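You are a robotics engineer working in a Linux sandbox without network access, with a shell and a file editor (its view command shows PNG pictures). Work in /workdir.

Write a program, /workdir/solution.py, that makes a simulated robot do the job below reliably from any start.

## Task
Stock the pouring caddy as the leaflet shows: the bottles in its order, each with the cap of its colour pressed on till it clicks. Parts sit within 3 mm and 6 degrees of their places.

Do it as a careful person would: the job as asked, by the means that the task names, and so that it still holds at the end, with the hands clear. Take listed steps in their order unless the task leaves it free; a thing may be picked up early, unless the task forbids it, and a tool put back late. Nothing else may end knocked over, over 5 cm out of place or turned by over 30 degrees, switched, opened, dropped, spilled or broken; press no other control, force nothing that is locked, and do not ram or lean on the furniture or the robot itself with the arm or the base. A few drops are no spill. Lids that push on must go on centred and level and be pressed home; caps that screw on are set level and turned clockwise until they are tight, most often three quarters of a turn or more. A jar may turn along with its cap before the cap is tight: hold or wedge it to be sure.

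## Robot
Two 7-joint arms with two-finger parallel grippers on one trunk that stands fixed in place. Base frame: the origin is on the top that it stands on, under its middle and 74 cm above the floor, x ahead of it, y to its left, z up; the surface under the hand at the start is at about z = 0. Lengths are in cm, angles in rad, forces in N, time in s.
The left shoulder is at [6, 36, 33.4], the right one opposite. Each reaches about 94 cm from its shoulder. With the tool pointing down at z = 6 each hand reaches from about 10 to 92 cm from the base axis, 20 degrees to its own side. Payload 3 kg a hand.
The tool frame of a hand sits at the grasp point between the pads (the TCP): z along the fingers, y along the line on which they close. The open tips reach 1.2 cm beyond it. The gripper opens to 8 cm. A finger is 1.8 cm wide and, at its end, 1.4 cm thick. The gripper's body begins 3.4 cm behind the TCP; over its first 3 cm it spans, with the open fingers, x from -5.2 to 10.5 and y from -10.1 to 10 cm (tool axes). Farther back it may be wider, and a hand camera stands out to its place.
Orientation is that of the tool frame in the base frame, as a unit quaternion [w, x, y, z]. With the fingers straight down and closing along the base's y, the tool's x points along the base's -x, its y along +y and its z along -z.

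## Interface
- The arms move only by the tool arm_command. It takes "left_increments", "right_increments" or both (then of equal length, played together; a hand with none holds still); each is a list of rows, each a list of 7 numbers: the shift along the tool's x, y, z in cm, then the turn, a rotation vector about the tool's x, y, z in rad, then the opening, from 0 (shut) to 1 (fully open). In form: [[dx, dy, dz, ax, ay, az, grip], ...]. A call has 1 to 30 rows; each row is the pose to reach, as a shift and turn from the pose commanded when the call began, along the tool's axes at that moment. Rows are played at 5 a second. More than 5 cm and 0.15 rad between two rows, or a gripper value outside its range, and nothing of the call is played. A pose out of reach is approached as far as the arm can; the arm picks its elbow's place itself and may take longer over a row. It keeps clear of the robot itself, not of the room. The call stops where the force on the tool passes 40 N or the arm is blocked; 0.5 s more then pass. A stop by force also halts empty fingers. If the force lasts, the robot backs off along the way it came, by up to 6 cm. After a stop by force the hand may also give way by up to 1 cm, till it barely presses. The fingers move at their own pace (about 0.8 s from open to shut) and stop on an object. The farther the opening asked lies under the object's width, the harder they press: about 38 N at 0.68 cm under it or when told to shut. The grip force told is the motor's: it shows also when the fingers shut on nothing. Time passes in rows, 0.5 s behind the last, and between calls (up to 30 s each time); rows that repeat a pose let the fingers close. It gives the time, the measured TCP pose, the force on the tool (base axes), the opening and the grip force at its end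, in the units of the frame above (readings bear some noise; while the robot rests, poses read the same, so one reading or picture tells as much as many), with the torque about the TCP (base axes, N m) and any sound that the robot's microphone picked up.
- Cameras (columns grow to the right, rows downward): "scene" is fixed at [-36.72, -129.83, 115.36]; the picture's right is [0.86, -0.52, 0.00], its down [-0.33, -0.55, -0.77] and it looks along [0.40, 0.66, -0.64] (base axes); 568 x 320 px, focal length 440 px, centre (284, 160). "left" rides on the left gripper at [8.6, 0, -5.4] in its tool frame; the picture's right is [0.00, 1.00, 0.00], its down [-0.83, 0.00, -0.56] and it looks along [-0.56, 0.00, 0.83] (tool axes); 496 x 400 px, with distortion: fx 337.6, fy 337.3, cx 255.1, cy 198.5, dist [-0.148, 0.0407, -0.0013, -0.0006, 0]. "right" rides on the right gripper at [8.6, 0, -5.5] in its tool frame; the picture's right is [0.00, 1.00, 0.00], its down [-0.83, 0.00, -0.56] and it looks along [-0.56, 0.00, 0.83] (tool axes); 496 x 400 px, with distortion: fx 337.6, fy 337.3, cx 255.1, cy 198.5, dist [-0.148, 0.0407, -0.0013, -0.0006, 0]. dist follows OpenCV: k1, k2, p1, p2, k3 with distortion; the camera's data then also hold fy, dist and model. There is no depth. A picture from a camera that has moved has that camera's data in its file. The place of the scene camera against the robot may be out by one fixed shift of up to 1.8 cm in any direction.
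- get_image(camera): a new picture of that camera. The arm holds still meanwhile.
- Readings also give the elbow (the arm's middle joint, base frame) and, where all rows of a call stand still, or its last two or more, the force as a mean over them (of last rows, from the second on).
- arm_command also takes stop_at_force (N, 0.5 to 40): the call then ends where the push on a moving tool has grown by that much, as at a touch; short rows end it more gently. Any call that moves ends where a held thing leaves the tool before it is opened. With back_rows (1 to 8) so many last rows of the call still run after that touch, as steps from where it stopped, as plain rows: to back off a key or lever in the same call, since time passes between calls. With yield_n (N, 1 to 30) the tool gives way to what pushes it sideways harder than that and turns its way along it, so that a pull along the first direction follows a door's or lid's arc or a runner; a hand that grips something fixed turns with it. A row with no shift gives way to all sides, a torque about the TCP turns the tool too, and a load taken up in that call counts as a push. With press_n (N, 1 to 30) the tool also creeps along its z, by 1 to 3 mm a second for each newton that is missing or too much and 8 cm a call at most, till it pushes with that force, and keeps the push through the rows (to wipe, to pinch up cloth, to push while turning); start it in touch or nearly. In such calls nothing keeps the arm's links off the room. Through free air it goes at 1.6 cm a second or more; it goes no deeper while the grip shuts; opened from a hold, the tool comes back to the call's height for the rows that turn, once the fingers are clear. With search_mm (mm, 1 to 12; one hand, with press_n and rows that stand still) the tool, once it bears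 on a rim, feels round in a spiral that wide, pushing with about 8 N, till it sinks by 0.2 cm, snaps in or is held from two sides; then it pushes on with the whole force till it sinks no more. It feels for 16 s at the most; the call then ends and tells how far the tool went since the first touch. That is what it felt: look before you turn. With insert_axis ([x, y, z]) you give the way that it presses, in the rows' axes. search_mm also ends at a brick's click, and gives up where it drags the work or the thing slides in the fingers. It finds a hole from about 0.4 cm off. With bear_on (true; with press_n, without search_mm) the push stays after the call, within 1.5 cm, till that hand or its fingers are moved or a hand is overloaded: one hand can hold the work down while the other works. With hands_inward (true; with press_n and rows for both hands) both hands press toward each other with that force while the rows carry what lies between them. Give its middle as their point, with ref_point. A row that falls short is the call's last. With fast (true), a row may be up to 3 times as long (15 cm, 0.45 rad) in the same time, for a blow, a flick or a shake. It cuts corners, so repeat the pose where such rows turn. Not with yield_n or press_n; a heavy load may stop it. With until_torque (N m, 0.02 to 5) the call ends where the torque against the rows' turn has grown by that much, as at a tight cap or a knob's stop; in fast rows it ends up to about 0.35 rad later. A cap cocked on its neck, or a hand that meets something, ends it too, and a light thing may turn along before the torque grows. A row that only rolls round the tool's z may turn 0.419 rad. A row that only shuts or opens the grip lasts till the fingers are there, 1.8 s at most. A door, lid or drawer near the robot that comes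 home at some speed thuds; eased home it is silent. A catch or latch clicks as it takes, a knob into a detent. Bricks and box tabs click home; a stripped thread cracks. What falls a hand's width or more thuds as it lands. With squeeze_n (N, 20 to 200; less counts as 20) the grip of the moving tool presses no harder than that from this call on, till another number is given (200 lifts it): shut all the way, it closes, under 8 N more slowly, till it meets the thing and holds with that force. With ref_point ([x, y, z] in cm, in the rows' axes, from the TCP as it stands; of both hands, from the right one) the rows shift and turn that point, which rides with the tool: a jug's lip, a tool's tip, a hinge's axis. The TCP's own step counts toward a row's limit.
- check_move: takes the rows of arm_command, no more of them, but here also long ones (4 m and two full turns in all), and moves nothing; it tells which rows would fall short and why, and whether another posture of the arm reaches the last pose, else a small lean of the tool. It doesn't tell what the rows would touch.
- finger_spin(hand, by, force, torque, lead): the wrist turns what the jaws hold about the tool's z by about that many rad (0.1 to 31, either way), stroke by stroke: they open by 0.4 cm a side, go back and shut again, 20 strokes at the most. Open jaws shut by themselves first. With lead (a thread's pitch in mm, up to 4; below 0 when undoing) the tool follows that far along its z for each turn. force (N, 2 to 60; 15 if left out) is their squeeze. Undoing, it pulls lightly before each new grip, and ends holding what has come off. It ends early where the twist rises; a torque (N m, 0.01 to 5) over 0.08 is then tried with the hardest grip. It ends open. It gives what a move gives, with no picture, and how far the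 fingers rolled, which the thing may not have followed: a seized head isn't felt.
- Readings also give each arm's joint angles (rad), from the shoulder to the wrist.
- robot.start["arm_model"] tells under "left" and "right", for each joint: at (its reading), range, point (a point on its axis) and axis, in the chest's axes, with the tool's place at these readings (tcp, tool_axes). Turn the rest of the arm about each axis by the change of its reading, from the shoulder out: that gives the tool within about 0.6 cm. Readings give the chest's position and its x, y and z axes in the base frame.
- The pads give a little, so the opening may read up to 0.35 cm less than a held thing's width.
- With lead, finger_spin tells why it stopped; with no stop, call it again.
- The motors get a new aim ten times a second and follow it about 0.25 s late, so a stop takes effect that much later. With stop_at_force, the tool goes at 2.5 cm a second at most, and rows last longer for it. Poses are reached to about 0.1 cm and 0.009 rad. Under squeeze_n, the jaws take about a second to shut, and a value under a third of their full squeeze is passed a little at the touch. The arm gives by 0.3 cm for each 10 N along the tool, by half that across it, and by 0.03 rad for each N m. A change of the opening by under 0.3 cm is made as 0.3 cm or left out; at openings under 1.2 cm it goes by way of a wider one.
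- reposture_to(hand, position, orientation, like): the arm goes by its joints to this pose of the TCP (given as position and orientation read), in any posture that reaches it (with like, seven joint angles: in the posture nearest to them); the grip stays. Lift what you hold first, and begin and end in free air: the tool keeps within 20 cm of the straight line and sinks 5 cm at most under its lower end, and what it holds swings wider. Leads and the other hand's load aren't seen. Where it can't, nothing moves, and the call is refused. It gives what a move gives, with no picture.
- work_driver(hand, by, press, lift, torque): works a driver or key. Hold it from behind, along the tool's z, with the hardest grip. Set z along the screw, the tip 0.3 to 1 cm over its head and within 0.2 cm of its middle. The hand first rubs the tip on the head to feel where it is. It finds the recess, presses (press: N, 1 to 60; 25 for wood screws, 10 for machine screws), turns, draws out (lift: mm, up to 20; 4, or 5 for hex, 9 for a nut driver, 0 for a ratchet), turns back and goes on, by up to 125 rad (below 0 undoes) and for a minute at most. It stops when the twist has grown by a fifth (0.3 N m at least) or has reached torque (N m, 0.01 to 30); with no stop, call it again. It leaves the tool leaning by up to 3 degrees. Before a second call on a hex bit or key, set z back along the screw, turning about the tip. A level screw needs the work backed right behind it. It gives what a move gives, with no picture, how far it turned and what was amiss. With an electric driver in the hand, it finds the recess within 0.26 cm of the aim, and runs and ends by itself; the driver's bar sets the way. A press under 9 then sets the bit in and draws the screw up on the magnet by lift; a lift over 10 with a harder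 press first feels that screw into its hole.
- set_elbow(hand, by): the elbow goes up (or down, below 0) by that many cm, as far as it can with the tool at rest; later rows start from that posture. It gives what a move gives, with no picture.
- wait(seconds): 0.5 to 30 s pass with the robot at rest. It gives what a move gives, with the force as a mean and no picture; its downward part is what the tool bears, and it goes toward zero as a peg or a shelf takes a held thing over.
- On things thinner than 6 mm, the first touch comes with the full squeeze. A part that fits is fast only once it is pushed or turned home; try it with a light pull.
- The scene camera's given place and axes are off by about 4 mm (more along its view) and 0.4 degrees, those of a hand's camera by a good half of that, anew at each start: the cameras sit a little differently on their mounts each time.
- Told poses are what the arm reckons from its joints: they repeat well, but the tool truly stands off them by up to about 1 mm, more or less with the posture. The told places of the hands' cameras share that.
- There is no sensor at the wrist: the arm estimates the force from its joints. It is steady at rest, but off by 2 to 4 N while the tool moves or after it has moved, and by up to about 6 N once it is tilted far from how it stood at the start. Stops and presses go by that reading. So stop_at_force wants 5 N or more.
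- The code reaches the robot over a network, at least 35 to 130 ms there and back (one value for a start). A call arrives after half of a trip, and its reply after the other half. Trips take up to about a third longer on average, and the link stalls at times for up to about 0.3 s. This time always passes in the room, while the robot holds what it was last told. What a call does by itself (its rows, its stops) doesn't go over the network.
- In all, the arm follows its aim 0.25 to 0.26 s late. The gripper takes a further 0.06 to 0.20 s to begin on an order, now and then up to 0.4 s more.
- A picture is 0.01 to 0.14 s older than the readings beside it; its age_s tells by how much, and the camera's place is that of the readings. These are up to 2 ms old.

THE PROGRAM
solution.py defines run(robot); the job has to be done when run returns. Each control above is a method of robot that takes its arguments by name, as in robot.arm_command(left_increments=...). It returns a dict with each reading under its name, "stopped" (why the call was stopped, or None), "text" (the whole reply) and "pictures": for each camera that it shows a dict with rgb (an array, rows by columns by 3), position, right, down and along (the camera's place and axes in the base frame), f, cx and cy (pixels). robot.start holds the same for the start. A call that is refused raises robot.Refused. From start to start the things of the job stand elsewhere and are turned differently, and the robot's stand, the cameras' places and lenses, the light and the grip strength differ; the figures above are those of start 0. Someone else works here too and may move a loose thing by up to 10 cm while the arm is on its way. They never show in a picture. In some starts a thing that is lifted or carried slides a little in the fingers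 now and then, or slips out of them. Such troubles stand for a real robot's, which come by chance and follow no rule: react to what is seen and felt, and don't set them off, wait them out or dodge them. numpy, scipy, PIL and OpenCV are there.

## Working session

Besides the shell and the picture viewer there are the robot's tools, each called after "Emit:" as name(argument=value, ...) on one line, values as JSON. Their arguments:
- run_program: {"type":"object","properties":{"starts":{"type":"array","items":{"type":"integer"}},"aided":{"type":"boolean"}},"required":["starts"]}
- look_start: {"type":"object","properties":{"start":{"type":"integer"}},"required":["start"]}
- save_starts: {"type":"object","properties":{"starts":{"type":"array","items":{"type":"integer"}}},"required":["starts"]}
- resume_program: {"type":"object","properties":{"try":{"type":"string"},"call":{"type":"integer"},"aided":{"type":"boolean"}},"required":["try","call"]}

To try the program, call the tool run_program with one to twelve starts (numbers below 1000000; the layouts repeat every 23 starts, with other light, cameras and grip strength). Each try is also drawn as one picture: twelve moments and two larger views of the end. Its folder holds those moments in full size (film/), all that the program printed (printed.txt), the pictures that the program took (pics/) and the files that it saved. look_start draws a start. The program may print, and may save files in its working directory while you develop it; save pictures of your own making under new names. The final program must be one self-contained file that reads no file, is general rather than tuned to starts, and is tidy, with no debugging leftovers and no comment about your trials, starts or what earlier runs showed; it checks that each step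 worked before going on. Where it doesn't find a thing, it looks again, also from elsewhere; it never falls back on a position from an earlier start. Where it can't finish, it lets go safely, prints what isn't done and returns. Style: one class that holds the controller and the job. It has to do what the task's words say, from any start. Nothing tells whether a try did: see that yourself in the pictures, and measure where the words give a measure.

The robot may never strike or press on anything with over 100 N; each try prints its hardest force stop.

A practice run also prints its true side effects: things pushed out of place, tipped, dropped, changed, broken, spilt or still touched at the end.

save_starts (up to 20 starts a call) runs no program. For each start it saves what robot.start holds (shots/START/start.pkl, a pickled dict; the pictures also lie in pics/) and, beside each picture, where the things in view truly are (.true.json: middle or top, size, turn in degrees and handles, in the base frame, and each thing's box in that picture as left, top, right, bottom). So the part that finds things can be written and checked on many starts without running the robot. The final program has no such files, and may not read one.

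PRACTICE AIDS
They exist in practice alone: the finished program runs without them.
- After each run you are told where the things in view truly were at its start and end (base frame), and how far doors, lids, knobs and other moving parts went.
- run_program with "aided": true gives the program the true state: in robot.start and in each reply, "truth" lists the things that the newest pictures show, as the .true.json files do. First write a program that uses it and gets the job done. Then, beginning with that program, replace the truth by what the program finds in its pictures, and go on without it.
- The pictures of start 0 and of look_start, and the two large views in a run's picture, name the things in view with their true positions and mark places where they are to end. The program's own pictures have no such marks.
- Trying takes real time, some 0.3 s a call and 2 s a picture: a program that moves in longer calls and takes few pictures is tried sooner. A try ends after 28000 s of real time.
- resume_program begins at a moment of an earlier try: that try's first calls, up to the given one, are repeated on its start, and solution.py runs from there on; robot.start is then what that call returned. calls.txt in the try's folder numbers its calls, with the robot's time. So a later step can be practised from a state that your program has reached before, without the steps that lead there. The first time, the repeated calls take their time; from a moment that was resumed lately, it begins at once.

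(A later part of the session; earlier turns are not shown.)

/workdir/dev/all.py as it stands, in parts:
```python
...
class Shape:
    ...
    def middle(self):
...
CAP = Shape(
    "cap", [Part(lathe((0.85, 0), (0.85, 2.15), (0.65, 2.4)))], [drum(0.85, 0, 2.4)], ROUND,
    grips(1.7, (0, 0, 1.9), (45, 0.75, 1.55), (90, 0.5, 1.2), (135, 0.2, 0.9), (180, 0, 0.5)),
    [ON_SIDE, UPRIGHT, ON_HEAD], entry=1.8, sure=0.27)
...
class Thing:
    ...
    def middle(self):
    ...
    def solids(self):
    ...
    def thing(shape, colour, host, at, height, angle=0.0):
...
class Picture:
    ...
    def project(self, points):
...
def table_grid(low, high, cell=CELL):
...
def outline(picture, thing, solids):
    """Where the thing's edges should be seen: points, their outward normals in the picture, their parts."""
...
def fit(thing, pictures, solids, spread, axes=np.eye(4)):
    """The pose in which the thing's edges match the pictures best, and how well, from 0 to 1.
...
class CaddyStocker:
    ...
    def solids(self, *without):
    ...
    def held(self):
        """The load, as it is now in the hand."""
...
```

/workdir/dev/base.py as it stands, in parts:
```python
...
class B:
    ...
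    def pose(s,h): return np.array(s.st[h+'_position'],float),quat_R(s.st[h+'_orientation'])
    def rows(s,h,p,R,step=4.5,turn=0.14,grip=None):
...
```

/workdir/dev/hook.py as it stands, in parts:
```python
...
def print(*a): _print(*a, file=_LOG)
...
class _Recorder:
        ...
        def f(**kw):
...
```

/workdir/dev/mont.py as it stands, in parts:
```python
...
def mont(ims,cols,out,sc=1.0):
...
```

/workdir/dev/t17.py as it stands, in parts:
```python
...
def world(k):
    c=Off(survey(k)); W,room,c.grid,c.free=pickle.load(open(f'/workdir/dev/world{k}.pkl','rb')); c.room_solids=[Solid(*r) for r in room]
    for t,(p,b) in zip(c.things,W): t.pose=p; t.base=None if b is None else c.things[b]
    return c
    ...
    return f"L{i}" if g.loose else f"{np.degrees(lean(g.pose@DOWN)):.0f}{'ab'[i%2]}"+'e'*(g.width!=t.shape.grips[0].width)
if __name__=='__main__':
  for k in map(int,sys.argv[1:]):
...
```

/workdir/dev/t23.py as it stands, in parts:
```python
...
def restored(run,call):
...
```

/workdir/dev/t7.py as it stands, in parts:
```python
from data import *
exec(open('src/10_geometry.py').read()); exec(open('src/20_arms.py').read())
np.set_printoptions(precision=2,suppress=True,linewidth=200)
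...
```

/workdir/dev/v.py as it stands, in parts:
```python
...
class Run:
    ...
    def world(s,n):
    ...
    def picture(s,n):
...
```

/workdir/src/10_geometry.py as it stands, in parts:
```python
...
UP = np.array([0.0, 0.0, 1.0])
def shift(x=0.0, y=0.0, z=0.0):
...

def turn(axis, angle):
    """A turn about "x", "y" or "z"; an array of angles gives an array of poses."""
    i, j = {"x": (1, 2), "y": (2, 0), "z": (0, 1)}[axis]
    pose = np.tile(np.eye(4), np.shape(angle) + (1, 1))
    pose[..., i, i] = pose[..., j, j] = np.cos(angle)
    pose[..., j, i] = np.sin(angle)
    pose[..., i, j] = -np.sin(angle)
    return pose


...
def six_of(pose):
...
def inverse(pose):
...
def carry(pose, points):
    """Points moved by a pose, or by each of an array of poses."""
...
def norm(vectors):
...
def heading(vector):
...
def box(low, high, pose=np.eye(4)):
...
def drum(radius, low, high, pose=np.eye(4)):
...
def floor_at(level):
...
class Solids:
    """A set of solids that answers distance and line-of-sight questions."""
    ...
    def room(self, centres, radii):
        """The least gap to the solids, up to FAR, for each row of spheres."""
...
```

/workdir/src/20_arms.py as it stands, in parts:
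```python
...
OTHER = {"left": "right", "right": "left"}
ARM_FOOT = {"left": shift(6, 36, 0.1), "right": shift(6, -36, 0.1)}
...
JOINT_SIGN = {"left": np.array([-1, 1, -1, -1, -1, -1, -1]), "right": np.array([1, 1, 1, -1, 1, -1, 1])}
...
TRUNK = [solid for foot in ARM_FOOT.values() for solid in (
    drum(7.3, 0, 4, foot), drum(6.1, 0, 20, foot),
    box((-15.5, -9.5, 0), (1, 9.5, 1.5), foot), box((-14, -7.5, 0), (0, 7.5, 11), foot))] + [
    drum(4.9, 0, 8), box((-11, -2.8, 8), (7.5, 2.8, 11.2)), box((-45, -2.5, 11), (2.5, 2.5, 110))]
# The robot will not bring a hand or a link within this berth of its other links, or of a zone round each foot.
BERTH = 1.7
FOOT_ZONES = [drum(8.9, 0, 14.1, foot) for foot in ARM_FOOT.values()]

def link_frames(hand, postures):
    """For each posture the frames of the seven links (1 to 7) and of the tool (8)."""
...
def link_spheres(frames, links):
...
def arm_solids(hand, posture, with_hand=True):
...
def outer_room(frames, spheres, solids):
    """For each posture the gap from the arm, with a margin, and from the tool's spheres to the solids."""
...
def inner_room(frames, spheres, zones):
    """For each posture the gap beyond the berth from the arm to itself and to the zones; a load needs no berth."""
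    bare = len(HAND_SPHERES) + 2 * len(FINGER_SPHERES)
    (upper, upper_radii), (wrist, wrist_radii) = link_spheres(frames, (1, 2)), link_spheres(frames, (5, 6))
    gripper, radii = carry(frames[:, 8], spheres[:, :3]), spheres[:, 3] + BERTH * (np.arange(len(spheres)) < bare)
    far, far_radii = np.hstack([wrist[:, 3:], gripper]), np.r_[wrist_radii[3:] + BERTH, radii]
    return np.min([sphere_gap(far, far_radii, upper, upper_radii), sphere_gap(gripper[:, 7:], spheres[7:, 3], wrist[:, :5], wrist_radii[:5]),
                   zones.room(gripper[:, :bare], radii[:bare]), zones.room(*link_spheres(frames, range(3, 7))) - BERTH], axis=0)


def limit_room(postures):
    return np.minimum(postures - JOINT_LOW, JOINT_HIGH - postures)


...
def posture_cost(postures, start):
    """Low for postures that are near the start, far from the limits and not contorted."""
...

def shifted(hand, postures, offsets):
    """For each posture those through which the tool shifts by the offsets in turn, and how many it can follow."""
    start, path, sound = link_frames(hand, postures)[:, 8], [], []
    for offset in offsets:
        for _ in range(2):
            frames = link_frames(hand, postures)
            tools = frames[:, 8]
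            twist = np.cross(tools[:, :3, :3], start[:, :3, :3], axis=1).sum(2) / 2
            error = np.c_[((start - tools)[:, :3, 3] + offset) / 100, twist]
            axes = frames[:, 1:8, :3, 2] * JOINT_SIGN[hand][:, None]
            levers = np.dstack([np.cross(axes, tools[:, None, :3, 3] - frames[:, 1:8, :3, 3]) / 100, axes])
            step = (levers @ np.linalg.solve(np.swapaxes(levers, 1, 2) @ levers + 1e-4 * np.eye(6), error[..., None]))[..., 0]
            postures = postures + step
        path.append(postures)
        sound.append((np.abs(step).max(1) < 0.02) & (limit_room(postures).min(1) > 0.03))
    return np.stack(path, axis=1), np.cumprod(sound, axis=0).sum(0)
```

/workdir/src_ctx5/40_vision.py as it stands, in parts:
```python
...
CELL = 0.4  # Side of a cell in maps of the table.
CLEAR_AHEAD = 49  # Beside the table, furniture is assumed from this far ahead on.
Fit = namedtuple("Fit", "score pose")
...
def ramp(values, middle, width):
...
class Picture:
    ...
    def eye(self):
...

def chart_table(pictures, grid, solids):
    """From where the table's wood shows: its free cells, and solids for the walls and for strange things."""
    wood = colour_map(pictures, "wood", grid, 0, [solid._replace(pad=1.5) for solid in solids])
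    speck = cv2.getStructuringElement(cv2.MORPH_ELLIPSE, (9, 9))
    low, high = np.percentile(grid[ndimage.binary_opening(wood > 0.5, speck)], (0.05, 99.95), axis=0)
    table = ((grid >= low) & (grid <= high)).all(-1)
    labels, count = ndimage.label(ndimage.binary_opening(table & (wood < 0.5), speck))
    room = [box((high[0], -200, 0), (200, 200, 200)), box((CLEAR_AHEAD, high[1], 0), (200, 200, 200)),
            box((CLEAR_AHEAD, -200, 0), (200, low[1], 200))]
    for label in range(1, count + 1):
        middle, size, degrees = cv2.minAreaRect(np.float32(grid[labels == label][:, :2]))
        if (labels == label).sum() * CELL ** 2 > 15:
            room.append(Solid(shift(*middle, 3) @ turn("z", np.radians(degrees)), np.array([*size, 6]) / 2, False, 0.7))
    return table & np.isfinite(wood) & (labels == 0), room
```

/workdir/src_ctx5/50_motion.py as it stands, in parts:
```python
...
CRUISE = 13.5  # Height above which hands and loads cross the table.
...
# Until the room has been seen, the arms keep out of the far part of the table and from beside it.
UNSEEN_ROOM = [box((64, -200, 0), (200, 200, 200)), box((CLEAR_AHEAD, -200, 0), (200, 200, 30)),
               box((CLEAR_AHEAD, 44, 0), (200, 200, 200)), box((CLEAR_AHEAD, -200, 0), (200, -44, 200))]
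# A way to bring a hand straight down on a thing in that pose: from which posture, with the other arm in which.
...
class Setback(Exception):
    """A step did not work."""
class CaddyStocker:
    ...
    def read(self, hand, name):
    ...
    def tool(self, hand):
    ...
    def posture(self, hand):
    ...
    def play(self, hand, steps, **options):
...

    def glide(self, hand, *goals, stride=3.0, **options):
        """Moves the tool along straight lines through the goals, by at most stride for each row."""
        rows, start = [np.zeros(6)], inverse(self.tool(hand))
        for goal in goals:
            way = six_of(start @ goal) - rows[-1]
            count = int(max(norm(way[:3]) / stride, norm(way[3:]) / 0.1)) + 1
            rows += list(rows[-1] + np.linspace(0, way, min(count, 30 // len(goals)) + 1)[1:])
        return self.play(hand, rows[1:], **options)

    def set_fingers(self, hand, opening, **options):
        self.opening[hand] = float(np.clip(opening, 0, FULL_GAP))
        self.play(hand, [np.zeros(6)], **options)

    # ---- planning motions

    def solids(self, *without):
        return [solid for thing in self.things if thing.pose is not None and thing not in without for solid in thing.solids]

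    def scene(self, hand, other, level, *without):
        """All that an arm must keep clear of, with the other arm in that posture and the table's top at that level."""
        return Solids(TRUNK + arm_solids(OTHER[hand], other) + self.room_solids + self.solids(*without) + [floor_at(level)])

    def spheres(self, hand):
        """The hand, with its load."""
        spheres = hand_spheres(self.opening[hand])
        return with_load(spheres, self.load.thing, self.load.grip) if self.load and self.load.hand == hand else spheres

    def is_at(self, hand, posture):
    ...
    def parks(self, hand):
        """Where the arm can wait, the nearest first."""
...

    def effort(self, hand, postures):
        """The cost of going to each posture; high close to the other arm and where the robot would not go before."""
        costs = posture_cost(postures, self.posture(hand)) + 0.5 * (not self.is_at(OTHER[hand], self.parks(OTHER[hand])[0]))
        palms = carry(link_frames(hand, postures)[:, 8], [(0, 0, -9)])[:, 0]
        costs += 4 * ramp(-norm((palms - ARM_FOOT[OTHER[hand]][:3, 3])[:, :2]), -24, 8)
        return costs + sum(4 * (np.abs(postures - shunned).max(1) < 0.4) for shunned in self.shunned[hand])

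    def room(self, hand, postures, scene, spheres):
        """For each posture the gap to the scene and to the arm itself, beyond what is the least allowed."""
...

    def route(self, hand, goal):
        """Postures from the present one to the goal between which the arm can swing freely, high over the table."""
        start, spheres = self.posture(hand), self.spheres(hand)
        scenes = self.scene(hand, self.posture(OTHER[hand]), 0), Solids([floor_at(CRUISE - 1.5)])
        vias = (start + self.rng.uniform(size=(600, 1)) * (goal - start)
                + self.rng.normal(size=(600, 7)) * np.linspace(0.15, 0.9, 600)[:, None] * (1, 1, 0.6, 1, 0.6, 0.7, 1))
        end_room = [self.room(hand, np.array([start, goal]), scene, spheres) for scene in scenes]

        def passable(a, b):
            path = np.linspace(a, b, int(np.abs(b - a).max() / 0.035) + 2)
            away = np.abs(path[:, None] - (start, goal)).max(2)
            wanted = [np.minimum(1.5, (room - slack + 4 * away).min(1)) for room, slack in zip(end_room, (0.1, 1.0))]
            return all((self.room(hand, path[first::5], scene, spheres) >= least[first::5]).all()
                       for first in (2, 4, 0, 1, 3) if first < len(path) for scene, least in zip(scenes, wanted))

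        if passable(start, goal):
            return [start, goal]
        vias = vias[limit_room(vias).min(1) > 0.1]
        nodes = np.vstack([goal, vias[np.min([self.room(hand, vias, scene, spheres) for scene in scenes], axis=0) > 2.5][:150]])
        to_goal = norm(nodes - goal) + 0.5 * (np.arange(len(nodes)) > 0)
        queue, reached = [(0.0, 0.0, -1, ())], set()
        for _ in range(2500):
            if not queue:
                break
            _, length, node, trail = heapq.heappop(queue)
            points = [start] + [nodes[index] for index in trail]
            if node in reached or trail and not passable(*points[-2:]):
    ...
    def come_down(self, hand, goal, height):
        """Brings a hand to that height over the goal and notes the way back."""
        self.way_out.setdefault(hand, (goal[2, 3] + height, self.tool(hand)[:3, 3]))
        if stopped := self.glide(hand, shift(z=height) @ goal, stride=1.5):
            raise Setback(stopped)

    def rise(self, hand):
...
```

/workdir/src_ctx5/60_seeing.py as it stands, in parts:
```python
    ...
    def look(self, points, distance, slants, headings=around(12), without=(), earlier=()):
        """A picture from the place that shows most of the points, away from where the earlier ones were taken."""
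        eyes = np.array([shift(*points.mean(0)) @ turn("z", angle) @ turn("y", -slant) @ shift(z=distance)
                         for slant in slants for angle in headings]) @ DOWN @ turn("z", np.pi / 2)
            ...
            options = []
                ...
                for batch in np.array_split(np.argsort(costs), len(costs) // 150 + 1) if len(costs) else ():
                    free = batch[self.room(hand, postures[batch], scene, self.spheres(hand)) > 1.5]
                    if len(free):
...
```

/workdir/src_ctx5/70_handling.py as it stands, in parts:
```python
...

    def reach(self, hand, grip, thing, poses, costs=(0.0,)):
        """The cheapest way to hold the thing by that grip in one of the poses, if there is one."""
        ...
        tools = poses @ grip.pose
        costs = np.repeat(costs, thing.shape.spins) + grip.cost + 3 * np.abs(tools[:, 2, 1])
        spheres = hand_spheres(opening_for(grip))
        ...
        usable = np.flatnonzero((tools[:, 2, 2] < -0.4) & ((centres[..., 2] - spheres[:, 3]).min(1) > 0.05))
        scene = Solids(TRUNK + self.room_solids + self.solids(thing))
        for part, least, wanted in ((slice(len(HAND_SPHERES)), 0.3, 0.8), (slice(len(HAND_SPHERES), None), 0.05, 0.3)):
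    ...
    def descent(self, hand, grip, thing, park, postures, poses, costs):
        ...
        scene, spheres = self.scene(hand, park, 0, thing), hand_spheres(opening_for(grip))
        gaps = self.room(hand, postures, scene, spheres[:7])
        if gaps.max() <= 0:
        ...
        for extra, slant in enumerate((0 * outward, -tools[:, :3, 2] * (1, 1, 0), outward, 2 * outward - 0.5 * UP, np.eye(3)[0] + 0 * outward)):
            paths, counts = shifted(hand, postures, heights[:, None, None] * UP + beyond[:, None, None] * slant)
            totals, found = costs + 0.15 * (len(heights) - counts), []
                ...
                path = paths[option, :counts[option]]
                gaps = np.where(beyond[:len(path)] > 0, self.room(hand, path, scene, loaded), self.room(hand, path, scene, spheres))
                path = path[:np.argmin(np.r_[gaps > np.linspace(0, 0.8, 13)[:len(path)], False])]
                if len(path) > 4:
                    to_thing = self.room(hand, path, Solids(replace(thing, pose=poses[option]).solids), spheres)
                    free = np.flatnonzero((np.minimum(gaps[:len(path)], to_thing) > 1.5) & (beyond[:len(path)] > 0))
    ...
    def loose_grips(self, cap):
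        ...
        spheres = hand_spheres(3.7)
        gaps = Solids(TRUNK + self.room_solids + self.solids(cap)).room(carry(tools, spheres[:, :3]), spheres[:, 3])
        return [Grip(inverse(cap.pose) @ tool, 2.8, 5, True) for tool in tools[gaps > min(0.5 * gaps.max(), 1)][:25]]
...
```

```bash
cd /workdir && grep -h -c "left the tool" runs/014_start*/log.txt | tr '\n' ' '; echo; grep -H "left the tool\|HEARD thud" runs/014_start*/log.txt | cut -c1-150; grep -n "divider" runs/014_start4/log.txt | head -8 | cut -c1-200; grep -n "==.*\(stirrer\|canvas\|split\)" runs/014_start4/log.txt | head -20
```

```text
1 0 0 3 1 1 0 0 0 0 1 0 
runs/014_start0/log.txt:  [297] STOP arm_command: stopped in row 10 (right hand): the held thing left the tool
runs/014_start11/log.txt:  [103] STOP reposture_to: stopped (right hand): the held thing left the tool
runs/014_start11/log.txt:  [103] HEARD thud
runs/014_start11/log.txt:yellow bottle: stopped (right hand): the held thing left the tool; the commanded pose is now the measured one
runs/014_start11/log.txt:  [140] STOP arm_command: stopped in row 9 (right hand): the held thing left the tool
runs/014_start2/log.txt:  [886] STOP arm_command: stopped in row 2 (left hand): the held thing left the tool
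runs/014_start3/log.txt:  [1205] STOP arm_command: stopped in row 10 (left hand): the held thing left the tool
runs/014_start3/log.txt:  [1205] HEARD thud
runs/014_start8/log.txt:  [356] STOP arm_command: stopped in row 13 (right hand): the held thing left the tool
runs/014_start8/log.txt:  [356] HEARD thud
255:== [604] t=932 real=1096 teal divider
256:  [604] pick teal divider [46.91 37.01  3.8 ] left lean 18 w0.3 cost 4.5 q[-0.2   0.03  0.18  2.38 -0.01  1.05 -0.  ] cpu 0.2
257:  [611] resight teal divider 0.67 d [-0.01 -0.02 -0.    0.14 -0.46  0.03]
258:  [614] resight teal divider 0.71 d [ 0.01  0.   -0.   -0.1   0.18 -0.23]
259:  [615] settle x0 miss [-0.08 -0.04 -0.03] rot [-0.28  0.   -0.04] teal divider err [-0.01 -0.04 -0.  ] tilt 0
261:  [620] aim [0.72 0.78] gap 0.27 dgrip [-0.01 -0.   -0.  ] [ 0.13 -0.88 -0.07] dhost [-0.02 -0.04  0.01] teal divider err [ 0.03  0.   -0.04] tilt 0 white split cup err [-0.01 -0.05  0.05] tilt 0
262:  [623] aim [0.7  0.74] gap 0.27 dgrip [-0. -0. -0.] [ 0.04 -0.29  0.1 ] dhost [0.02 0.03 0.01] teal divider err [-0.03 -0.   -0.02] tilt 1 white split cup err [ 0.02 -0.02  0.07] tilt 0
265:  [631] seated True [0.53 0.44 0.33] [-0.   -0.05 -0.   -0.18 -0.02  0.51] teal divider err [ 0.01 -0.05 -0.02] tilt 0
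234:== [552] t=838 real=1009 white split cup
239:== [566] t=881 real=1040 white split cup
247:== [587] t=910 real=1069 white split cup
277:== [653] t=997 real=1178 black canvas
285:== [668] t=1018 real=1207 black canvas
```

```bash
cd /workdir/dev && python3 z.py 014_start4 620,623,631 12 75 3 && cp ../pics/m.png ../pics/a.png; grep -n "== .*stirrer" ../runs/014_start7/log.txt | head -3; sed -n '/== .*stirrer/,$p' ../runs/014_start7/log.txt | head -24 | cut -c1-220
```

```text
364:== [971] t=1449 real=1509 wood stirrer
378:== [1005] t=1512 real=1583 wood stirrer
== [971] t=1449 real=1509 wood stirrer
  [971] pick wood stirrer [46.   14.3   6.25] left lean 0 w0.3 cost 1.4 q[ 0.52 -0.15 -0.02  2.49 -0.    0.8  -2.6 ] cpu 0.1
  [977] resight wood stirrer 0.35 d [-0.    0.04 -0.   -0.32 -0.21  0.13]
  [980] resight wood stirrer 0.48 d [-0.03 -0.03  0.01 -1.38 -0.72  0.01]
  [981] settle x0 miss [ 0.02  0.01 -0.  ] rot [ 0.07  0.29 -0.31] wood stirrer err [-0.03  0.07 -0.05] tilt 2
  [983] put seat [27.13 -1.21  1.1 ] cost 1.3 q[-0.93  0.54  1.99  2.54 -0.62  0.94 -3.22]
  [989] aim [0.25 0.27] gap 0.29 dgrip [-0. -0. -0.] [ 0.08 -0.08 -0.03] dhost [0.04 0.04 0.  ] wood stirrer err [0.08 0.2  0.01] tilt 1 brown caddy err [ 0.14 -0.    0.  ] tilt 0
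  [992] aim [0.18 0.19] gap 0.29 dgrip [ 0. -0.  0.] [-0.03 -0.03 -0.02] dhost [-0.06 -0.03  0.  ] wood stirrer err [0.05 0.14 0.02] tilt 1 brown caddy err [ 0.08 -0.03  0.  ] tilt 0
  [997] settle x4 miss [ 0.08 -0.03  0.03] rot [ 0.13 -0.03  0.01] 
  [998] STOP arm_command: stopped in row 3 (left hand): touch
  [999] STOP arm_command: stopped in row 2 (left hand): it sank and bears again, or is held from two sides
  [999] TEXT the left tool went since the first touch: [-0.21, -0.26, -2.13]
  [1000] release at [ 0.04 -0.31 -0.13] F [ 0.3  0.2 -0.5]
  [1005] seated True [0.66 0.61 0.56] [-0.    0.01  0.    0.04  0.01  0.1 ] wood stirrer err [ 0.11  0.01 -0.05] tilt 0
== [1005] t=1512 real=1583 wood stirrer
  [1005] pick wood stirrer [46.22  9.3   6.25] left lean 0 w0.3 cost 1.0 q[-0.4  -0.13  0.98  2.4   0.15  0.82 -2.62] cpu 0.1
  [1009] resight wood stirrer 0.28 d [ 0.    0.06  0.   -1.24  0.1  -0.01]
  [1012] resight wood stirrer 0.53 d [ 0.   -0.04 -0.   -0.47  0.87  0.02]
  [1013] settle x0 miss [-0.01 -0.04  0.03] rot [-0.21  0.    0.47] wood stirrer err [ 0.22  0.1  -0.05] tilt 2
  [1015] put seat [23.58 -1.08  1.1 ] cost 1.6 q[-0.96  0.56  2.08  2.6  -0.61  0.94 -3.15]
  [1020] aim [0.58 0.58] gap 0.29 dgrip [-0. -0. -0.] [ 0.08 -0.37 -0.06] dhost [-0.03 -0.04  0.  ] wood stirrer err [ 0.1  -0.08 -0.08] tilt 1 brown caddy err [ 0.1  -0.04  0.  ] tilt 0
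  [1023] aim [0.52 0.54] gap 0.29 dgrip [-0.  0.  0.] [ 0.01 -0.08  0.03] dhost [0. 0. 0.] wood stirrer err [ 0.12 -0.05  0.  ] tilt 1 brown caddy err [ 0.1  -0.04  0.  ] tilt 0
  [1025] settle x1 miss [0.03 0.01 0.04] rot [ 0.17 -0.21 -0.13] 
  [1026] STOP arm_command: stopped in row 3 (left hand): touch
```

View /workdir/pics/a.png

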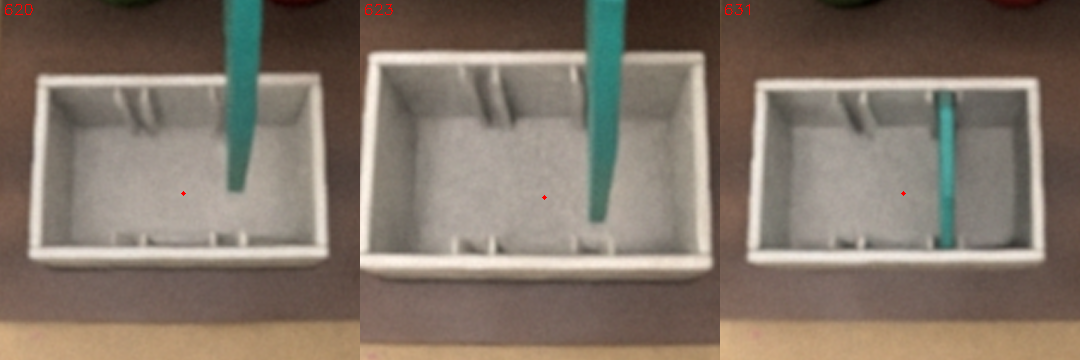

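```bash
cd /workdir/dev && cat tip.py && python3 z.py 014_start7 989,992,1005 18 110 3 draw && cp ../pics/m.png ../pics/a.png && python3 tip.py 30 3 014_start7:989 014_start7:992 014_start7:1023 && python3 -c "
import cv2,numpy as np
a=cv2.imread('../pics/a.png');b=cv2.imread('../pics/m.png');b=cv2.resize(b,(a.shape[1],int(b.shape[0]*a.shape[1]/b.shape[1])));cv2.imwrite('../pics/m.png',np.vstack([a,b]))"
```

```text
"tip.py half cols RUN:call ... : zoom on the load's foot with load (green) and host (cyan) outlines, as known after the fit"
from v import *
ims=[]; half=int(sys.argv[1]); W=140; sc=W/half
for spec in sys.argv[3:]:
    run,n=spec.split(':'); R=Run(run); n=max(k for k in R.shots if k<=int(n)); P=R.picture(n); c=R.world(n); c.aim_picture=P; c.picture=lambda h:P; c.check_load=lambda:0
    host=c.load.thing.host
    try: c.aim(host)
    except Setback as e: print(e)
    t=c.held(); u=P.project([t.pose[:3,3]])[0]; M=np.array([[-sc,0,W+sc*u[0]],[0,-sc,W+sc*u[1]]])
    im=cv2.warpAffine(P.data['rgb'],M,(2*W,2*W),flags=cv2.INTER_CUBIC); im=np.uint8(255*(im/255.)**.7)
    for th,col,so in((t,(0,255,0),c.solids()),(host,(0,255,255),c.solids(host)+t.solids)):
        for q in P.project(outline(P,th,so)[0]): cv2.circle(im,tuple(np.int32(M@[*q,1])),1,col,-1)
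    cv2.putText(im,f'{run[9:]}:{n}',(3,14),0,.5,(255,0,0),1); ims.append(im)
mont(ims,int(sys.argv[2]),'/workdir/pics/m.png',1)
```

View /workdir/pics/m.png

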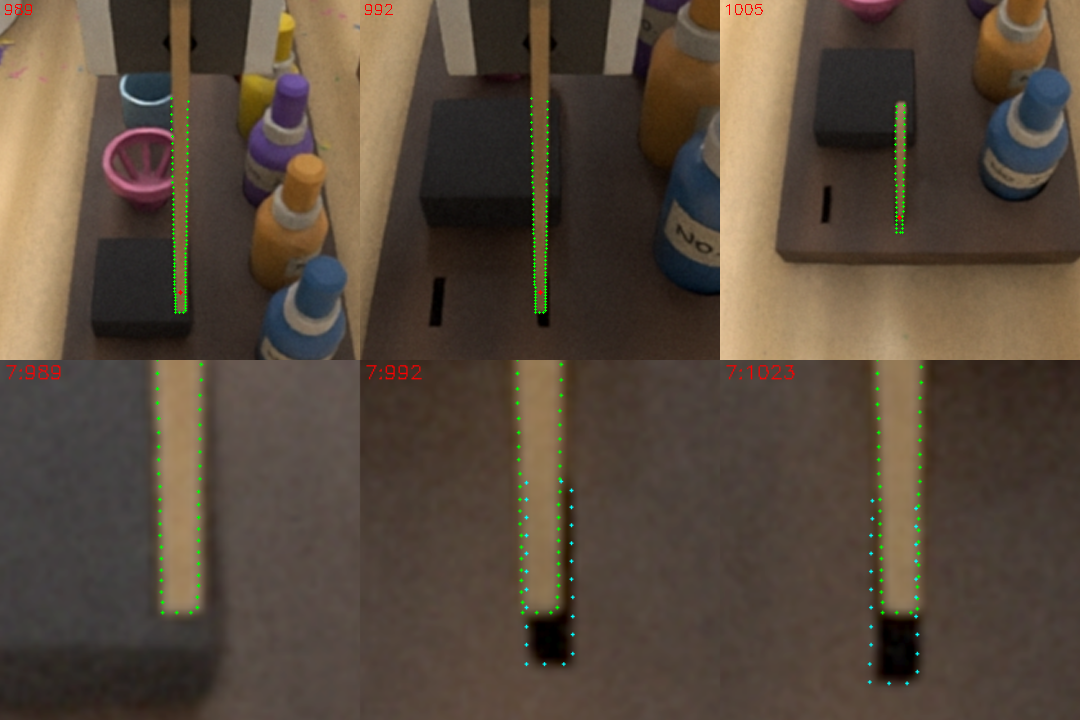

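```bash
cd /workdir/dev && export OMP_NUM_THREADS=1 OPENBLAS_NUM_THREADS=1 && cat > t32.py <<'EOF'
"edge bias against contrast, for gamma 1 and 2.2"
from v import *
for s in (4,6,7,9,2,10):
    R=Run(f'014_start{s}'); rows={1:[],2.2:[]}
    ns=[n for n in R.shots if n in R.notes and R.notes[n]['load']]
    for n in ns[::2]:
        P=R.picture(n); c=R.world(n); 
        for t,so in ((c.held(),c.solids()),(c.caddy,c.solids(c.caddy)+c.held().solids)):
            if t.pose is None: continue
            t=replace(t,pose=fit(t,[P],so,(.05,.05,.02,.004,.004,.004)).pose)
            pts,nr,parts=outline(P,t,so)
            if len(pts)<20: continue
            off=np.arange(-5,5.01,.25); px=P.project(pts)[:,None]+off[:,None]*nr[:,None]
            for g in rows:
                im=cv2.GaussianBlur((np.float32(P.data['rgb'])/255)**g,(0,0),.6).mean(2)
                v=ndimage.map_coordinates(im,[px[...,1],px[...,0]],order=3); d=np.gradient(v,axis=1); k=np.abs(d[:,12:-12]).argmax(1)+12
                i=np.arange(len(k)); con=np.log((np.maximum(v[i,k-8],0)**(1/g)+.02)/(np.maximum(v[i,k+8],0)**(1/g)+.02))
                rows[g]+=[(a,b) for a,b in zip(con,off[k]) if abs(b)<1.9]
    for g,r in rows.items():
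        r=np.array(r); print(s,g,[round(float(r[(r[:,0]>a)&(r[:,0]<b),1].mean()),2) for a,b in((-3,-1),(-1,-.5),(-.5,-.15),(.15,.5),(.5,1),(1,3))])
EOF
python3 t32.py 2>&1 | grep -v Warn
```

```text
4 1 [-0.14, -0.07, 0.05, -0.06, 0.16, 0.5]
4 2.2 [0.33, 0.25, 0.23, -0.21, -0.12, 0.19]
6 1 [0.04, 0.04, 0.11, -0.1, 0.27, 0.38]
6 2.2 [0.33, 0.21, 0.21, -0.21, 0.16, 0.08]
7 1 [-0.01, -0.05, 0.13, -0.04, 0.31, 0.14]
7 2.2 [0.34, 0.19, 0.25, -0.17, 0.15, -0.19]
9 1 [0.05, 0.05, 0.09, 0.07, 0.16, 0.26]
9 2.2 [0.34, 0.26, 0.21, 0.01, 0.0, 0.02]
2 1 [0.04, -0.04, 0.08, -0.07, 0.12, -0.06]
2 2.2 [0.33, 0.13, 0.17, -0.17, 0.02, -0.29]
10 1 [-0.13, -0.05, 0.15, -0.02, 0.1, 0.46]
10 2.2 [0.25, 0.22, 0.27, -0.15, -0.05, 0.04]
```

```bash
cd /workdir && python3 - <<'EOF'
def sub(p, old, new, count=1):
    s=open(p).read(); assert old in s, (p, old[:60]); open(p,'w').write(s.replace(old,new,count))
def cut(p, a, b, new):
    s=open(p).read(); i=s.index(a); j=s.index(b,i) if b else len(s); open(p,'w').write(s[:i]+new+s[j:])
open('dev/ed.py','w').write('''def sub(p, old, new, count=1):
    p='/workdir/src/'+p; s=open(p).read(); assert old in s, (p, old[:60]); open(p,'w').write(s.replace(old,new,count))
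def cut(p, a, b, new):
    p='/workdir/src/'+p; s=open(p).read(); i=s.index(a); j=s.index(b,i) if b else len(s); open(p,'w').write(s[:i]+new+s[j:])
''')
A='src/20_arms.py'
sub(A,'''BERTH = 1.7
FOOT_ZONES = [drum(8.9, 0, 14.1, foot) for foot in ARM_FOOT.values()]''','''BERTH = 1.75
FOOT_ZONES = [drum(8.9, 0, 14.1, foot)._replace(pad=BERTH) for foot in ARM_FOOT.values()]''')
sub(A,'''zones.room(gripper[:, :bare], radii[:bare]), zones.room(*link_spheres(frames, range(3, 7))) - BERTH], axis=0)''',
'''zones.room(gripper[:, :bare], spheres[:bare, 3]), zones.room(*link_spheres(frames, range(3, 7)))], axis=0)''')
sub(A,'''def limit_room(postures):''','''def arm_room(hand, postures, spheres, solids, zones=None):
    """For each posture the room to spare; that toward the robot's own berth counts double, since it does no harm to meet it."""
    frames = link_frames(hand, postures)
    return np.minimum(outer_room(frames, spheres, solids), 2 * inner_room(frames, spheres, zones) if zones else np.inf)


def limit_room(postures):''')
cut(A,'def shifted(',None,'''def follow(hand, postures, legs):
    """For each posture those through which the tool reaches its pose of each leg in turn, and how many legs it can follow."""
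    path, sound = [], []
    for goals in legs:
        for _ in range(2):
            frames = link_frames(hand, postures)
            tools = frames[:, 8]
            error = np.c_[(goals - tools)[:, :3, 3] / 100, np.cross(tools[:, :3, :3], goals[:, :3, :3], axis=1).sum(2) / 2]
            axes = frames[:, 1:8, :3, 2] * JOINT_SIGN[hand][:, None]
            levers = np.dstack([np.cross(axes, tools[:, None, :3, 3] - frames[:, 1:8, :3, 3]) / 100, axes])
            step = (levers @ np.linalg.solve(np.swapaxes(levers, 1, 2) @ levers + 1e-4 * np.eye(6), error[..., None]))[..., 0]
            postures = postures + step
        path.append(postures)
        sound.append((np.abs(step).max(1) < 0.02) & (limit_room(postures).min(1) > 0.03))
    return np.stack(path, axis=1), np.cumprod(sound, axis=0).sum(0)


''')
G='src/10_geometry.py'
sub(G,'''def turn(axis, angle):''','''def shifts(vectors):
    """The poses of an array of shifts."""
    poses = np.tile(np.eye(4), np.shape(vectors)[:-1] + (1, 1))
    poses[..., :3, 3] = vectors
    return poses


def turn(axis, angle):''')
M='src/50_motion.py'
sub(M,'''UNSEEN_ROOM = [box((64, -200, 0), (200, 200, 200)), box((CLEAR_AHEAD, -200, 0), (200, 200, 30)),
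               box((CLEAR_AHEAD, 44, 0), (200, 200, 200)), box((CLEAR_AHEAD, -200, 0), (200, -44, 200))]''',
'''UNSEEN_ROOM = [box((64, -200, 0), (200, 200, 200)), box((CLEAR_AHEAD, -200, 0), (200, 200, 30)), *sides(-44, 44)]''')
V='src/40_vision.py'
sub(V,'''    room = [box((high[0], -200, 0), (200, 200, 200)), box((CLEAR_AHEAD, high[1], 0), (200, 200, 200)),
            box((CLEAR_AHEAD, -200, 0), (200, low[1], 200))]''','''    room = [box((high[0], -200, 0), (200, 200, 200)), *sides(low[1], high[1])]''')
sub(V,'''def chart_table(''','''def sides(right, left):
    """Solids for what may stand beside the stretch of table that has been seen."""
    return [box((CLEAR_AHEAD, left, 0), (200, 200, 200)), box((-100, max(left + 15, CLEAR_ASIDE), 0), (200, 200, 200)),
            box((CLEAR_AHEAD, -200, 0), (200, right, 200)), box((-100, -200, 0), (200, min(right - 15, -CLEAR_ASIDE), 200))]


def chart_table(''')
sub(V,'''CLEAR_AHEAD = 49  # Beside the table, furniture is assumed from this far ahead on.''','''CLEAR_AHEAD, CLEAR_ASIDE = 49, 102  # Where nothing has been seen, furniture is assumed from this far on.''')
cut(M,'''    def glide(''','''    def set_fingers''','''    def glide(self, hand, *goals, stride=3.0, **options):
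        """Moves the tool along straight lines through the goals, by at most stride for each row; tells why it did not arrive."""
        rows, start = [np.zeros(6)], inverse(self.tool(hand))
        for goal in goals:
            way = six_of(start @ goal) - rows[-1]
            count = int(max(norm(way[:3]) / stride, norm(way[3:]) / min(0.1, stride / 5))) + 1
            rows += list(rows[-1] + np.linspace(0, way, min(count, 30 // len(goals)) + 1)[1:])
        stopped = self.play(hand, rows[1:], **options)
        miss = six_of(inverse(goals[-1]) @ self.tool(hand))
        return stopped or (norm(miss[:3]) > 0.45 or norm(miss[3:]) > 0.04) and f"the {hand} arm falls short"

    def approach(self, hand, *goals, **options):
        """Like glide, but not to arrive is a setback, after which the arm shuns that posture."""
        if stopped := self.glide(hand, *goals, **options):
            self.shunned[hand].append(self.posture(hand))
            raise Setback(stopped)

''')
cut(M,'''    def scene(''','''    def spheres''','''    def scene(self, hand, other, level, *without):
        """The solids and the zones that an arm must keep clear of, with the other in that posture and the table at that level."""
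        arm = arm_solids(OTHER[hand], other)
        return (Solids(TRUNK + arm + self.room_solids + self.solids(*without) + [floor_at(level)]),
                Solids(FOOT_ZONES + [solid._replace(pad=solid.pad + BERTH) for solid in arm]))

''')
cut(M,'''    def effort(''','''    def route''','''    def effort(self, hand, postures):
        """The cost of going to each posture; high close to the other arm and where the robot would not go before."""
        costs = posture_cost(postures, self.posture(hand)) + 0.5 * (not self.is_at(OTHER[hand], self.parks(OTHER[hand])[0]))
        palms = carry(link_frames(hand, postures)[:, 8], [(0, 0, -9)])[:, 0]
        costs += 3 * ramp(-norm((palms - ARM_FOOT[OTHER[hand]][:3, 3])[:, :2]), -22, 8)
        return costs + sum(4 * (np.abs(postures - shunned).max(1) < 0.4) for shunned in self.shunned[hand])

''')
s=open(M).read()
s=s.replace("Solids([floor_at(CRUISE - 1.5)])\n","[Solids([floor_at(CRUISE - 1.5)])]\n")
import re
s=s.replace("self.room(hand, np.array([start, goal]), scene, spheres)","arm_room(hand, np.array([start, goal]), spheres, *scene)")
s=s.replace("self.room(hand, path[first::5], scene, spheres)","arm_room(hand, path[first::5], spheres, *scene)")
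s=s.replace("self.room(hand, vias, scene, spheres)","arm_room(hand, vias, spheres, *scene)")
s=s.replace('''        if stopped := self.glide(hand, shift(z=height) @ goal, stride=1.5):
            raise Setback(stopped)
''','''        self.approach(hand, shift(z=height) @ goal, stride=1.5)
''')
open(M,'w').write(s)
sub('src/60_seeing.py',"self.room(hand, postures[batch], scene, self.spheres(hand))","arm_room(hand, postures[batch], self.spheres(hand), *scene)")
H='src/70_handling.py'
sub(H,"self.room(hand, postures, scene, spheres[:7])","arm_room(hand, postures, spheres[:7], *scene)")
sub(H,"shifted(hand, postures, heights[:, None, None] * UP + beyond[:, None, None] * slant)","follow(hand, postures, shifts(heights[:, None, None] * UP + beyond[:, None, None] * slant) @ tools)")
sub(H,"self.room(hand, path, scene, loaded), self.room(hand, path, scene, spheres))","arm_room(hand, path, loaded, *scene), arm_room(hand, path, spheres, *scene))")
sub(H,"self.room(hand, path, Solids(replace(thing, pose=poses[option]).solids), spheres)","arm_room(hand, path, spheres, Solids(replace(thing, pose=poses[option]).solids))")
sub(H,"scene = Solids(TRUNK + self.room_solids + self.solids(thing))","scene = self.obstacles(thing)")
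sub(H,"Solids(TRUNK + self.room_solids + self.solids(cap)).room","self.obstacles(cap).room")
sub(H,'''    def reach(self''','''    def obstacles(self, thing):
        """What a hand at the thing must keep clear of, the arms aside."""
        return Solids(TRUNK + [zone._replace(pad=BERTH - 0.2) for zone in FOOT_ZONES] + self.room_solids + self.solids(thing))

    def reach(self''')
sub(H,"np.repeat(costs, thing.shape.spins)","np.repeat(costs, len(thing.shape.turns))")
EOF
sed -i 's/c.room_solids=\[Solid(\*r) for r in room\]/c.room_solids=[Solid(*r) for r in room]+sides(-44,c.grid[...,1].max()-10)[1::2]/' dev/t17.py
cd dev; export OMP_NUM_THREADS=1 OPENBLAS_NUM_THREADS=1; (timeout 560 python3 t17.py 0 2 4 6 8 10 12 14 16 18 20 22 > /tmp/a.txt 2>&1 & timeout 560 python3 t17.py 1 3 5 7 9 11 13 15 17 19 21 > /tmp/b.txt 2>&1; wait); sort -n /tmp/a.txt /tmp/b.txt
```

```text
                                                       ~~~~^^^^^^^^^^^^^^^^^^^^^^^^^^^^^^^^^^^
                                                       ~~~~^^^^^^^^^^^^^^^^^^^^^^^^^^^^^^^^^^^
    c=Off(survey(k)); W,room,c.grid,c.free=pickle.load(open(f'/workdir/dev/world{k}.pkl','rb')); c.room_solids=[Solid(*r) for r in room]+sides(-44,c.grid[...,1].max()-10)[1::2]
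    c=Off(survey(k)); W,room,c.grid,c.free=pickle.load(open(f'/workdir/dev/world{k}.pkl','rb')); c.room_solids=[Solid(*r) for r in room]+sides(-44,c.grid[...,1].max()-10)[1::2]
    c=world(k); out=[]; t00=time.time()
    c=world(k); out=[]; t00=time.time()
  File "/workdir/dev/t17.py", line 12, in <module>
  File "/workdir/dev/t17.py", line 12, in <module>
  File "/workdir/dev/t17.py", line 3, in world
  File "/workdir/dev/t17.py", line 3, in world
0 34 grcap:rL/8>l45b/4 recap:FAIL(8 fin) yecap:rL/8>l45b/4 pucap:rL/9>l45b/4 orcap:rL/7>l45b/4
FileNotFoundError: [Errno 2] No such file or directory: '/workdir/dev/world1.pkl'
FileNotFoundError: [Errno 2] No such file or directory: '/workdir/dev/world16.pkl'
Traceback (most recent call last):
Traceback (most recent call last):
2 19 orcap:lL/6>l45b/4
4 18 grcap:rL/6>l45b/5 pucap:rL/7>r45b/5 blcap:FAIL(8 fin)
6 19 pucap:rL/7>r45b/4 blcap:lL/6>r45b/4
8 16 recap:rL/6>l45b/4
10 19 orcap:rL/7>r45b/4
12 33 recap:rL/6>l45b/5 yecap:lL/8>l45b/4 pucap:rL/6>l45b/6 orcap:rL/7>r45b/4
14 40 grbot:FAIL(18 fin) blcap:rL/6>r45b/4
```

```bash
cd /workdir/dev; export OMP_NUM_THREADS=1 OPENBLAS_NUM_THREADS=1; python3 - <<'EOF'
from t23 import *
R=Run('014_start1'); c,t=restored('014_start1',min(R.states))
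pickle.dump(([(t.pose,c.things.index(t.base) if t.base else None) for t in c.things],[tuple(r) for r in c.room_solids],c.grid,c.free),open('world1.pkl','wb'))
from t17 import world
for k in range(23):
    if k==16: continue
    c=world(k); o=[]
    for t in c.stock:
        d=min(norm((t.middle-f[:3,3])[:2]) for f in ARM_FOOT.values())
        if d<15: o.append(f"{t.colour[:2]}{t.shape.name[:3]} {t.middle[:2].round(1)} d{d:.1f}"+(f" h{np.degrees(heading(t.pose[:3,2])):.0f}" if t.shape is CAP else ''))
    print(k,'cad',c.caddy.middle[:2].round(0),'; '.join(o))
EOF
(timeout 500 python3 t17.py 18 20 22 19 21 17 > /tmp/a.txt 2>&1 & timeout 500 python3 t17.py 1 3 5 7 9 11 13 15 > /tmp/b.txt 2>&1; wait); sort -n /tmp/a.txt /tmp/b.txt
```

```text
0 cad [ 31. -14.] orbot [15.8 25.5] d14.4; recap [ 17.6 -36.7] d11.6 h-105; yecap [ 15.3 -46.1] d13.7 h173; pucap [ 13.7 -23.4] d14.8 h165
1 cad [31. -0.] 
2 cad [31. 48.] 
3 cad [31. 37.] rebot [18.5 34.1] d12.6
4 cad [30. 26.] blcap [14.8 24.2] d14.7 h-24
5 cad [19.  9.] 
6 cad [31. 17.] orbot [18.1 42.3] d13.6
7 cad [29. 14.] 
8 cad [22.  8.] blbot [18.9 34.6] d12.9; whspl [ 20.9 -36.4] d14.9; blcan [  8.7 -21.6] d14.7
9 cad [26. 50.] orbot [ 7.3 47.6] d11.7
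10 cad [29. 12.] 
11 cad [31. -7.] grcap [ 19.1 -43. ] d14.9 h160
12 cad [31. 17.] 
13 cad [30. 18.] yebot [17.3 45.7] d14.9
14 cad [ 31. -18.] 
15 cad [ 31. -10.] 
17 cad [31. 27.] rebot [18.5 30.2] d13.8
18 cad [31.  5.] 
19 cad [31. 17.] blcan [ 15.8 -24.8] d14.9
20 cad [31.  7.] 
21 cad [31. 42.] rebot [16.1 45.2] d13.7
22 cad [31. 47.] recap [ 9.  23.8] d12.5 h-42; yecap [17.  43.1] d13.1 h-141; blcap [12.1 48.3] d13.7 h-28
1 23 grcap:rL/6>l45b/4 orcap:rL/6>l45b/4
3 25 rebot:r35b/9 recap:lL/6>l45b/4 pucap:FAIL(8 fin)
5 28 recap:rL/7>l45b/4 yecap:rL/6>l45b/4 orcap:rL/6>l45b/5
7 26 yecap:lL/7>l45b/4 orcap:rL/7>r45b/4 blcap:lL/8>r45b/4
9 21 orbot:FAIL(16 fin) grcap:lL/7>l45b/4 recap:lL/7>l45b/4 yecap:lL/6>l45b/4
11 19 grcap:rL/9>l45b/4 recap:lL/7>l45b/4 blcap:rL/6>r45b/4
13 14 recap:lL/8>l45b/4
15 15 blcap:rL/7>l45b/4
17 29 yecap:lL/8>l45b/4 pucap:lL/7>l45b/4 orcap:lL/6>l45b/4
18 29 recap:rL/6>l45b/4 pucap:rL/6>r45b/5
19 16 recap:FAIL(8 fin) yecap:lL/7>l45b/4
20 27 recap:rL/7>r45b/4 yecap:rL/7>r45b/4 pucap:rL/6>r45b/4
21 22 grcap:rL/6>l45b/5 recap:lL/7>l45b/4 pucap:lL/7>l45b/4
22 21 recap:FAIL(4 fin) yecap:FAIL(6 fin) blcap:lL/8>l45b/4
```

```bash
cd /workdir/dev; export OMP_NUM_THREADS=1 OPENBLAS_NUM_THREADS=1; cat > t33.py <<'EOF'
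"t33.py k:idx ... : top view round a thing at the time it is due"
from t17 import *
def due(k,i):
    c=world(k)
    for t in c.stock[:i]: t.pose=t.goal; t.base=t.host
    return c,c.stock[i]
def topview(c,t,label,S=280,W=28):
    g=table_grid(t.middle[:2]-W,t.middle[:2]+W,2*W/S)[:S,:S]; im=np.full((S,S,3),235,np.uint8); P=g.reshape(-1,1,3)
    for so,col in((FOOT_ZONES,(255,200,200)),(c.room_solids,(150,150,150)),(TRUNK,(90,90,90)),(c.solids(t),(60,120,200)),(t.solids,(220,0,0))):
        for z in (10,5,1,.1): 
            m=(Solids(so).room(P+z*UP,np.zeros(1))<0).reshape(S,S); im[m]=np.array(col)*(1 if z<2 else .0)+np.array([200,200,160])*(z>2)
    im=np.ascontiguousarray(im[::-1,::-1]); cv2.putText(im,label,(3,14),0,.5,(0,120,0),1); return im
if __name__=='__main__':
    ims=[]
    for a in sys.argv[1:]:
        k,i=map(int,a.split(':')); c,t=due(k,i); ims.append(topview(c,t,a+' '+str(t))); print(a,t.middle)
    mont(ims,4,'/workdir/pics/m.png',1)
EOF
python3 t33.py 0:7 4:11 14:0 3:9 9:4 19:7 22:7 22:8
```

```text
0:7 [ 17.55 -36.71   0.85]
4:11 [14.78 24.16  0.85]
14:0 [ 9.03 -1.23  4.9 ]
3:9 [16.03 23.84  0.85]
9:4 [ 7.29 47.59  4.9 ]
19:7 [ 8.67 -4.38  0.85]
22:7 [ 8.99 23.84  0.85]
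22:8 [17.03 43.08  0.85]
```

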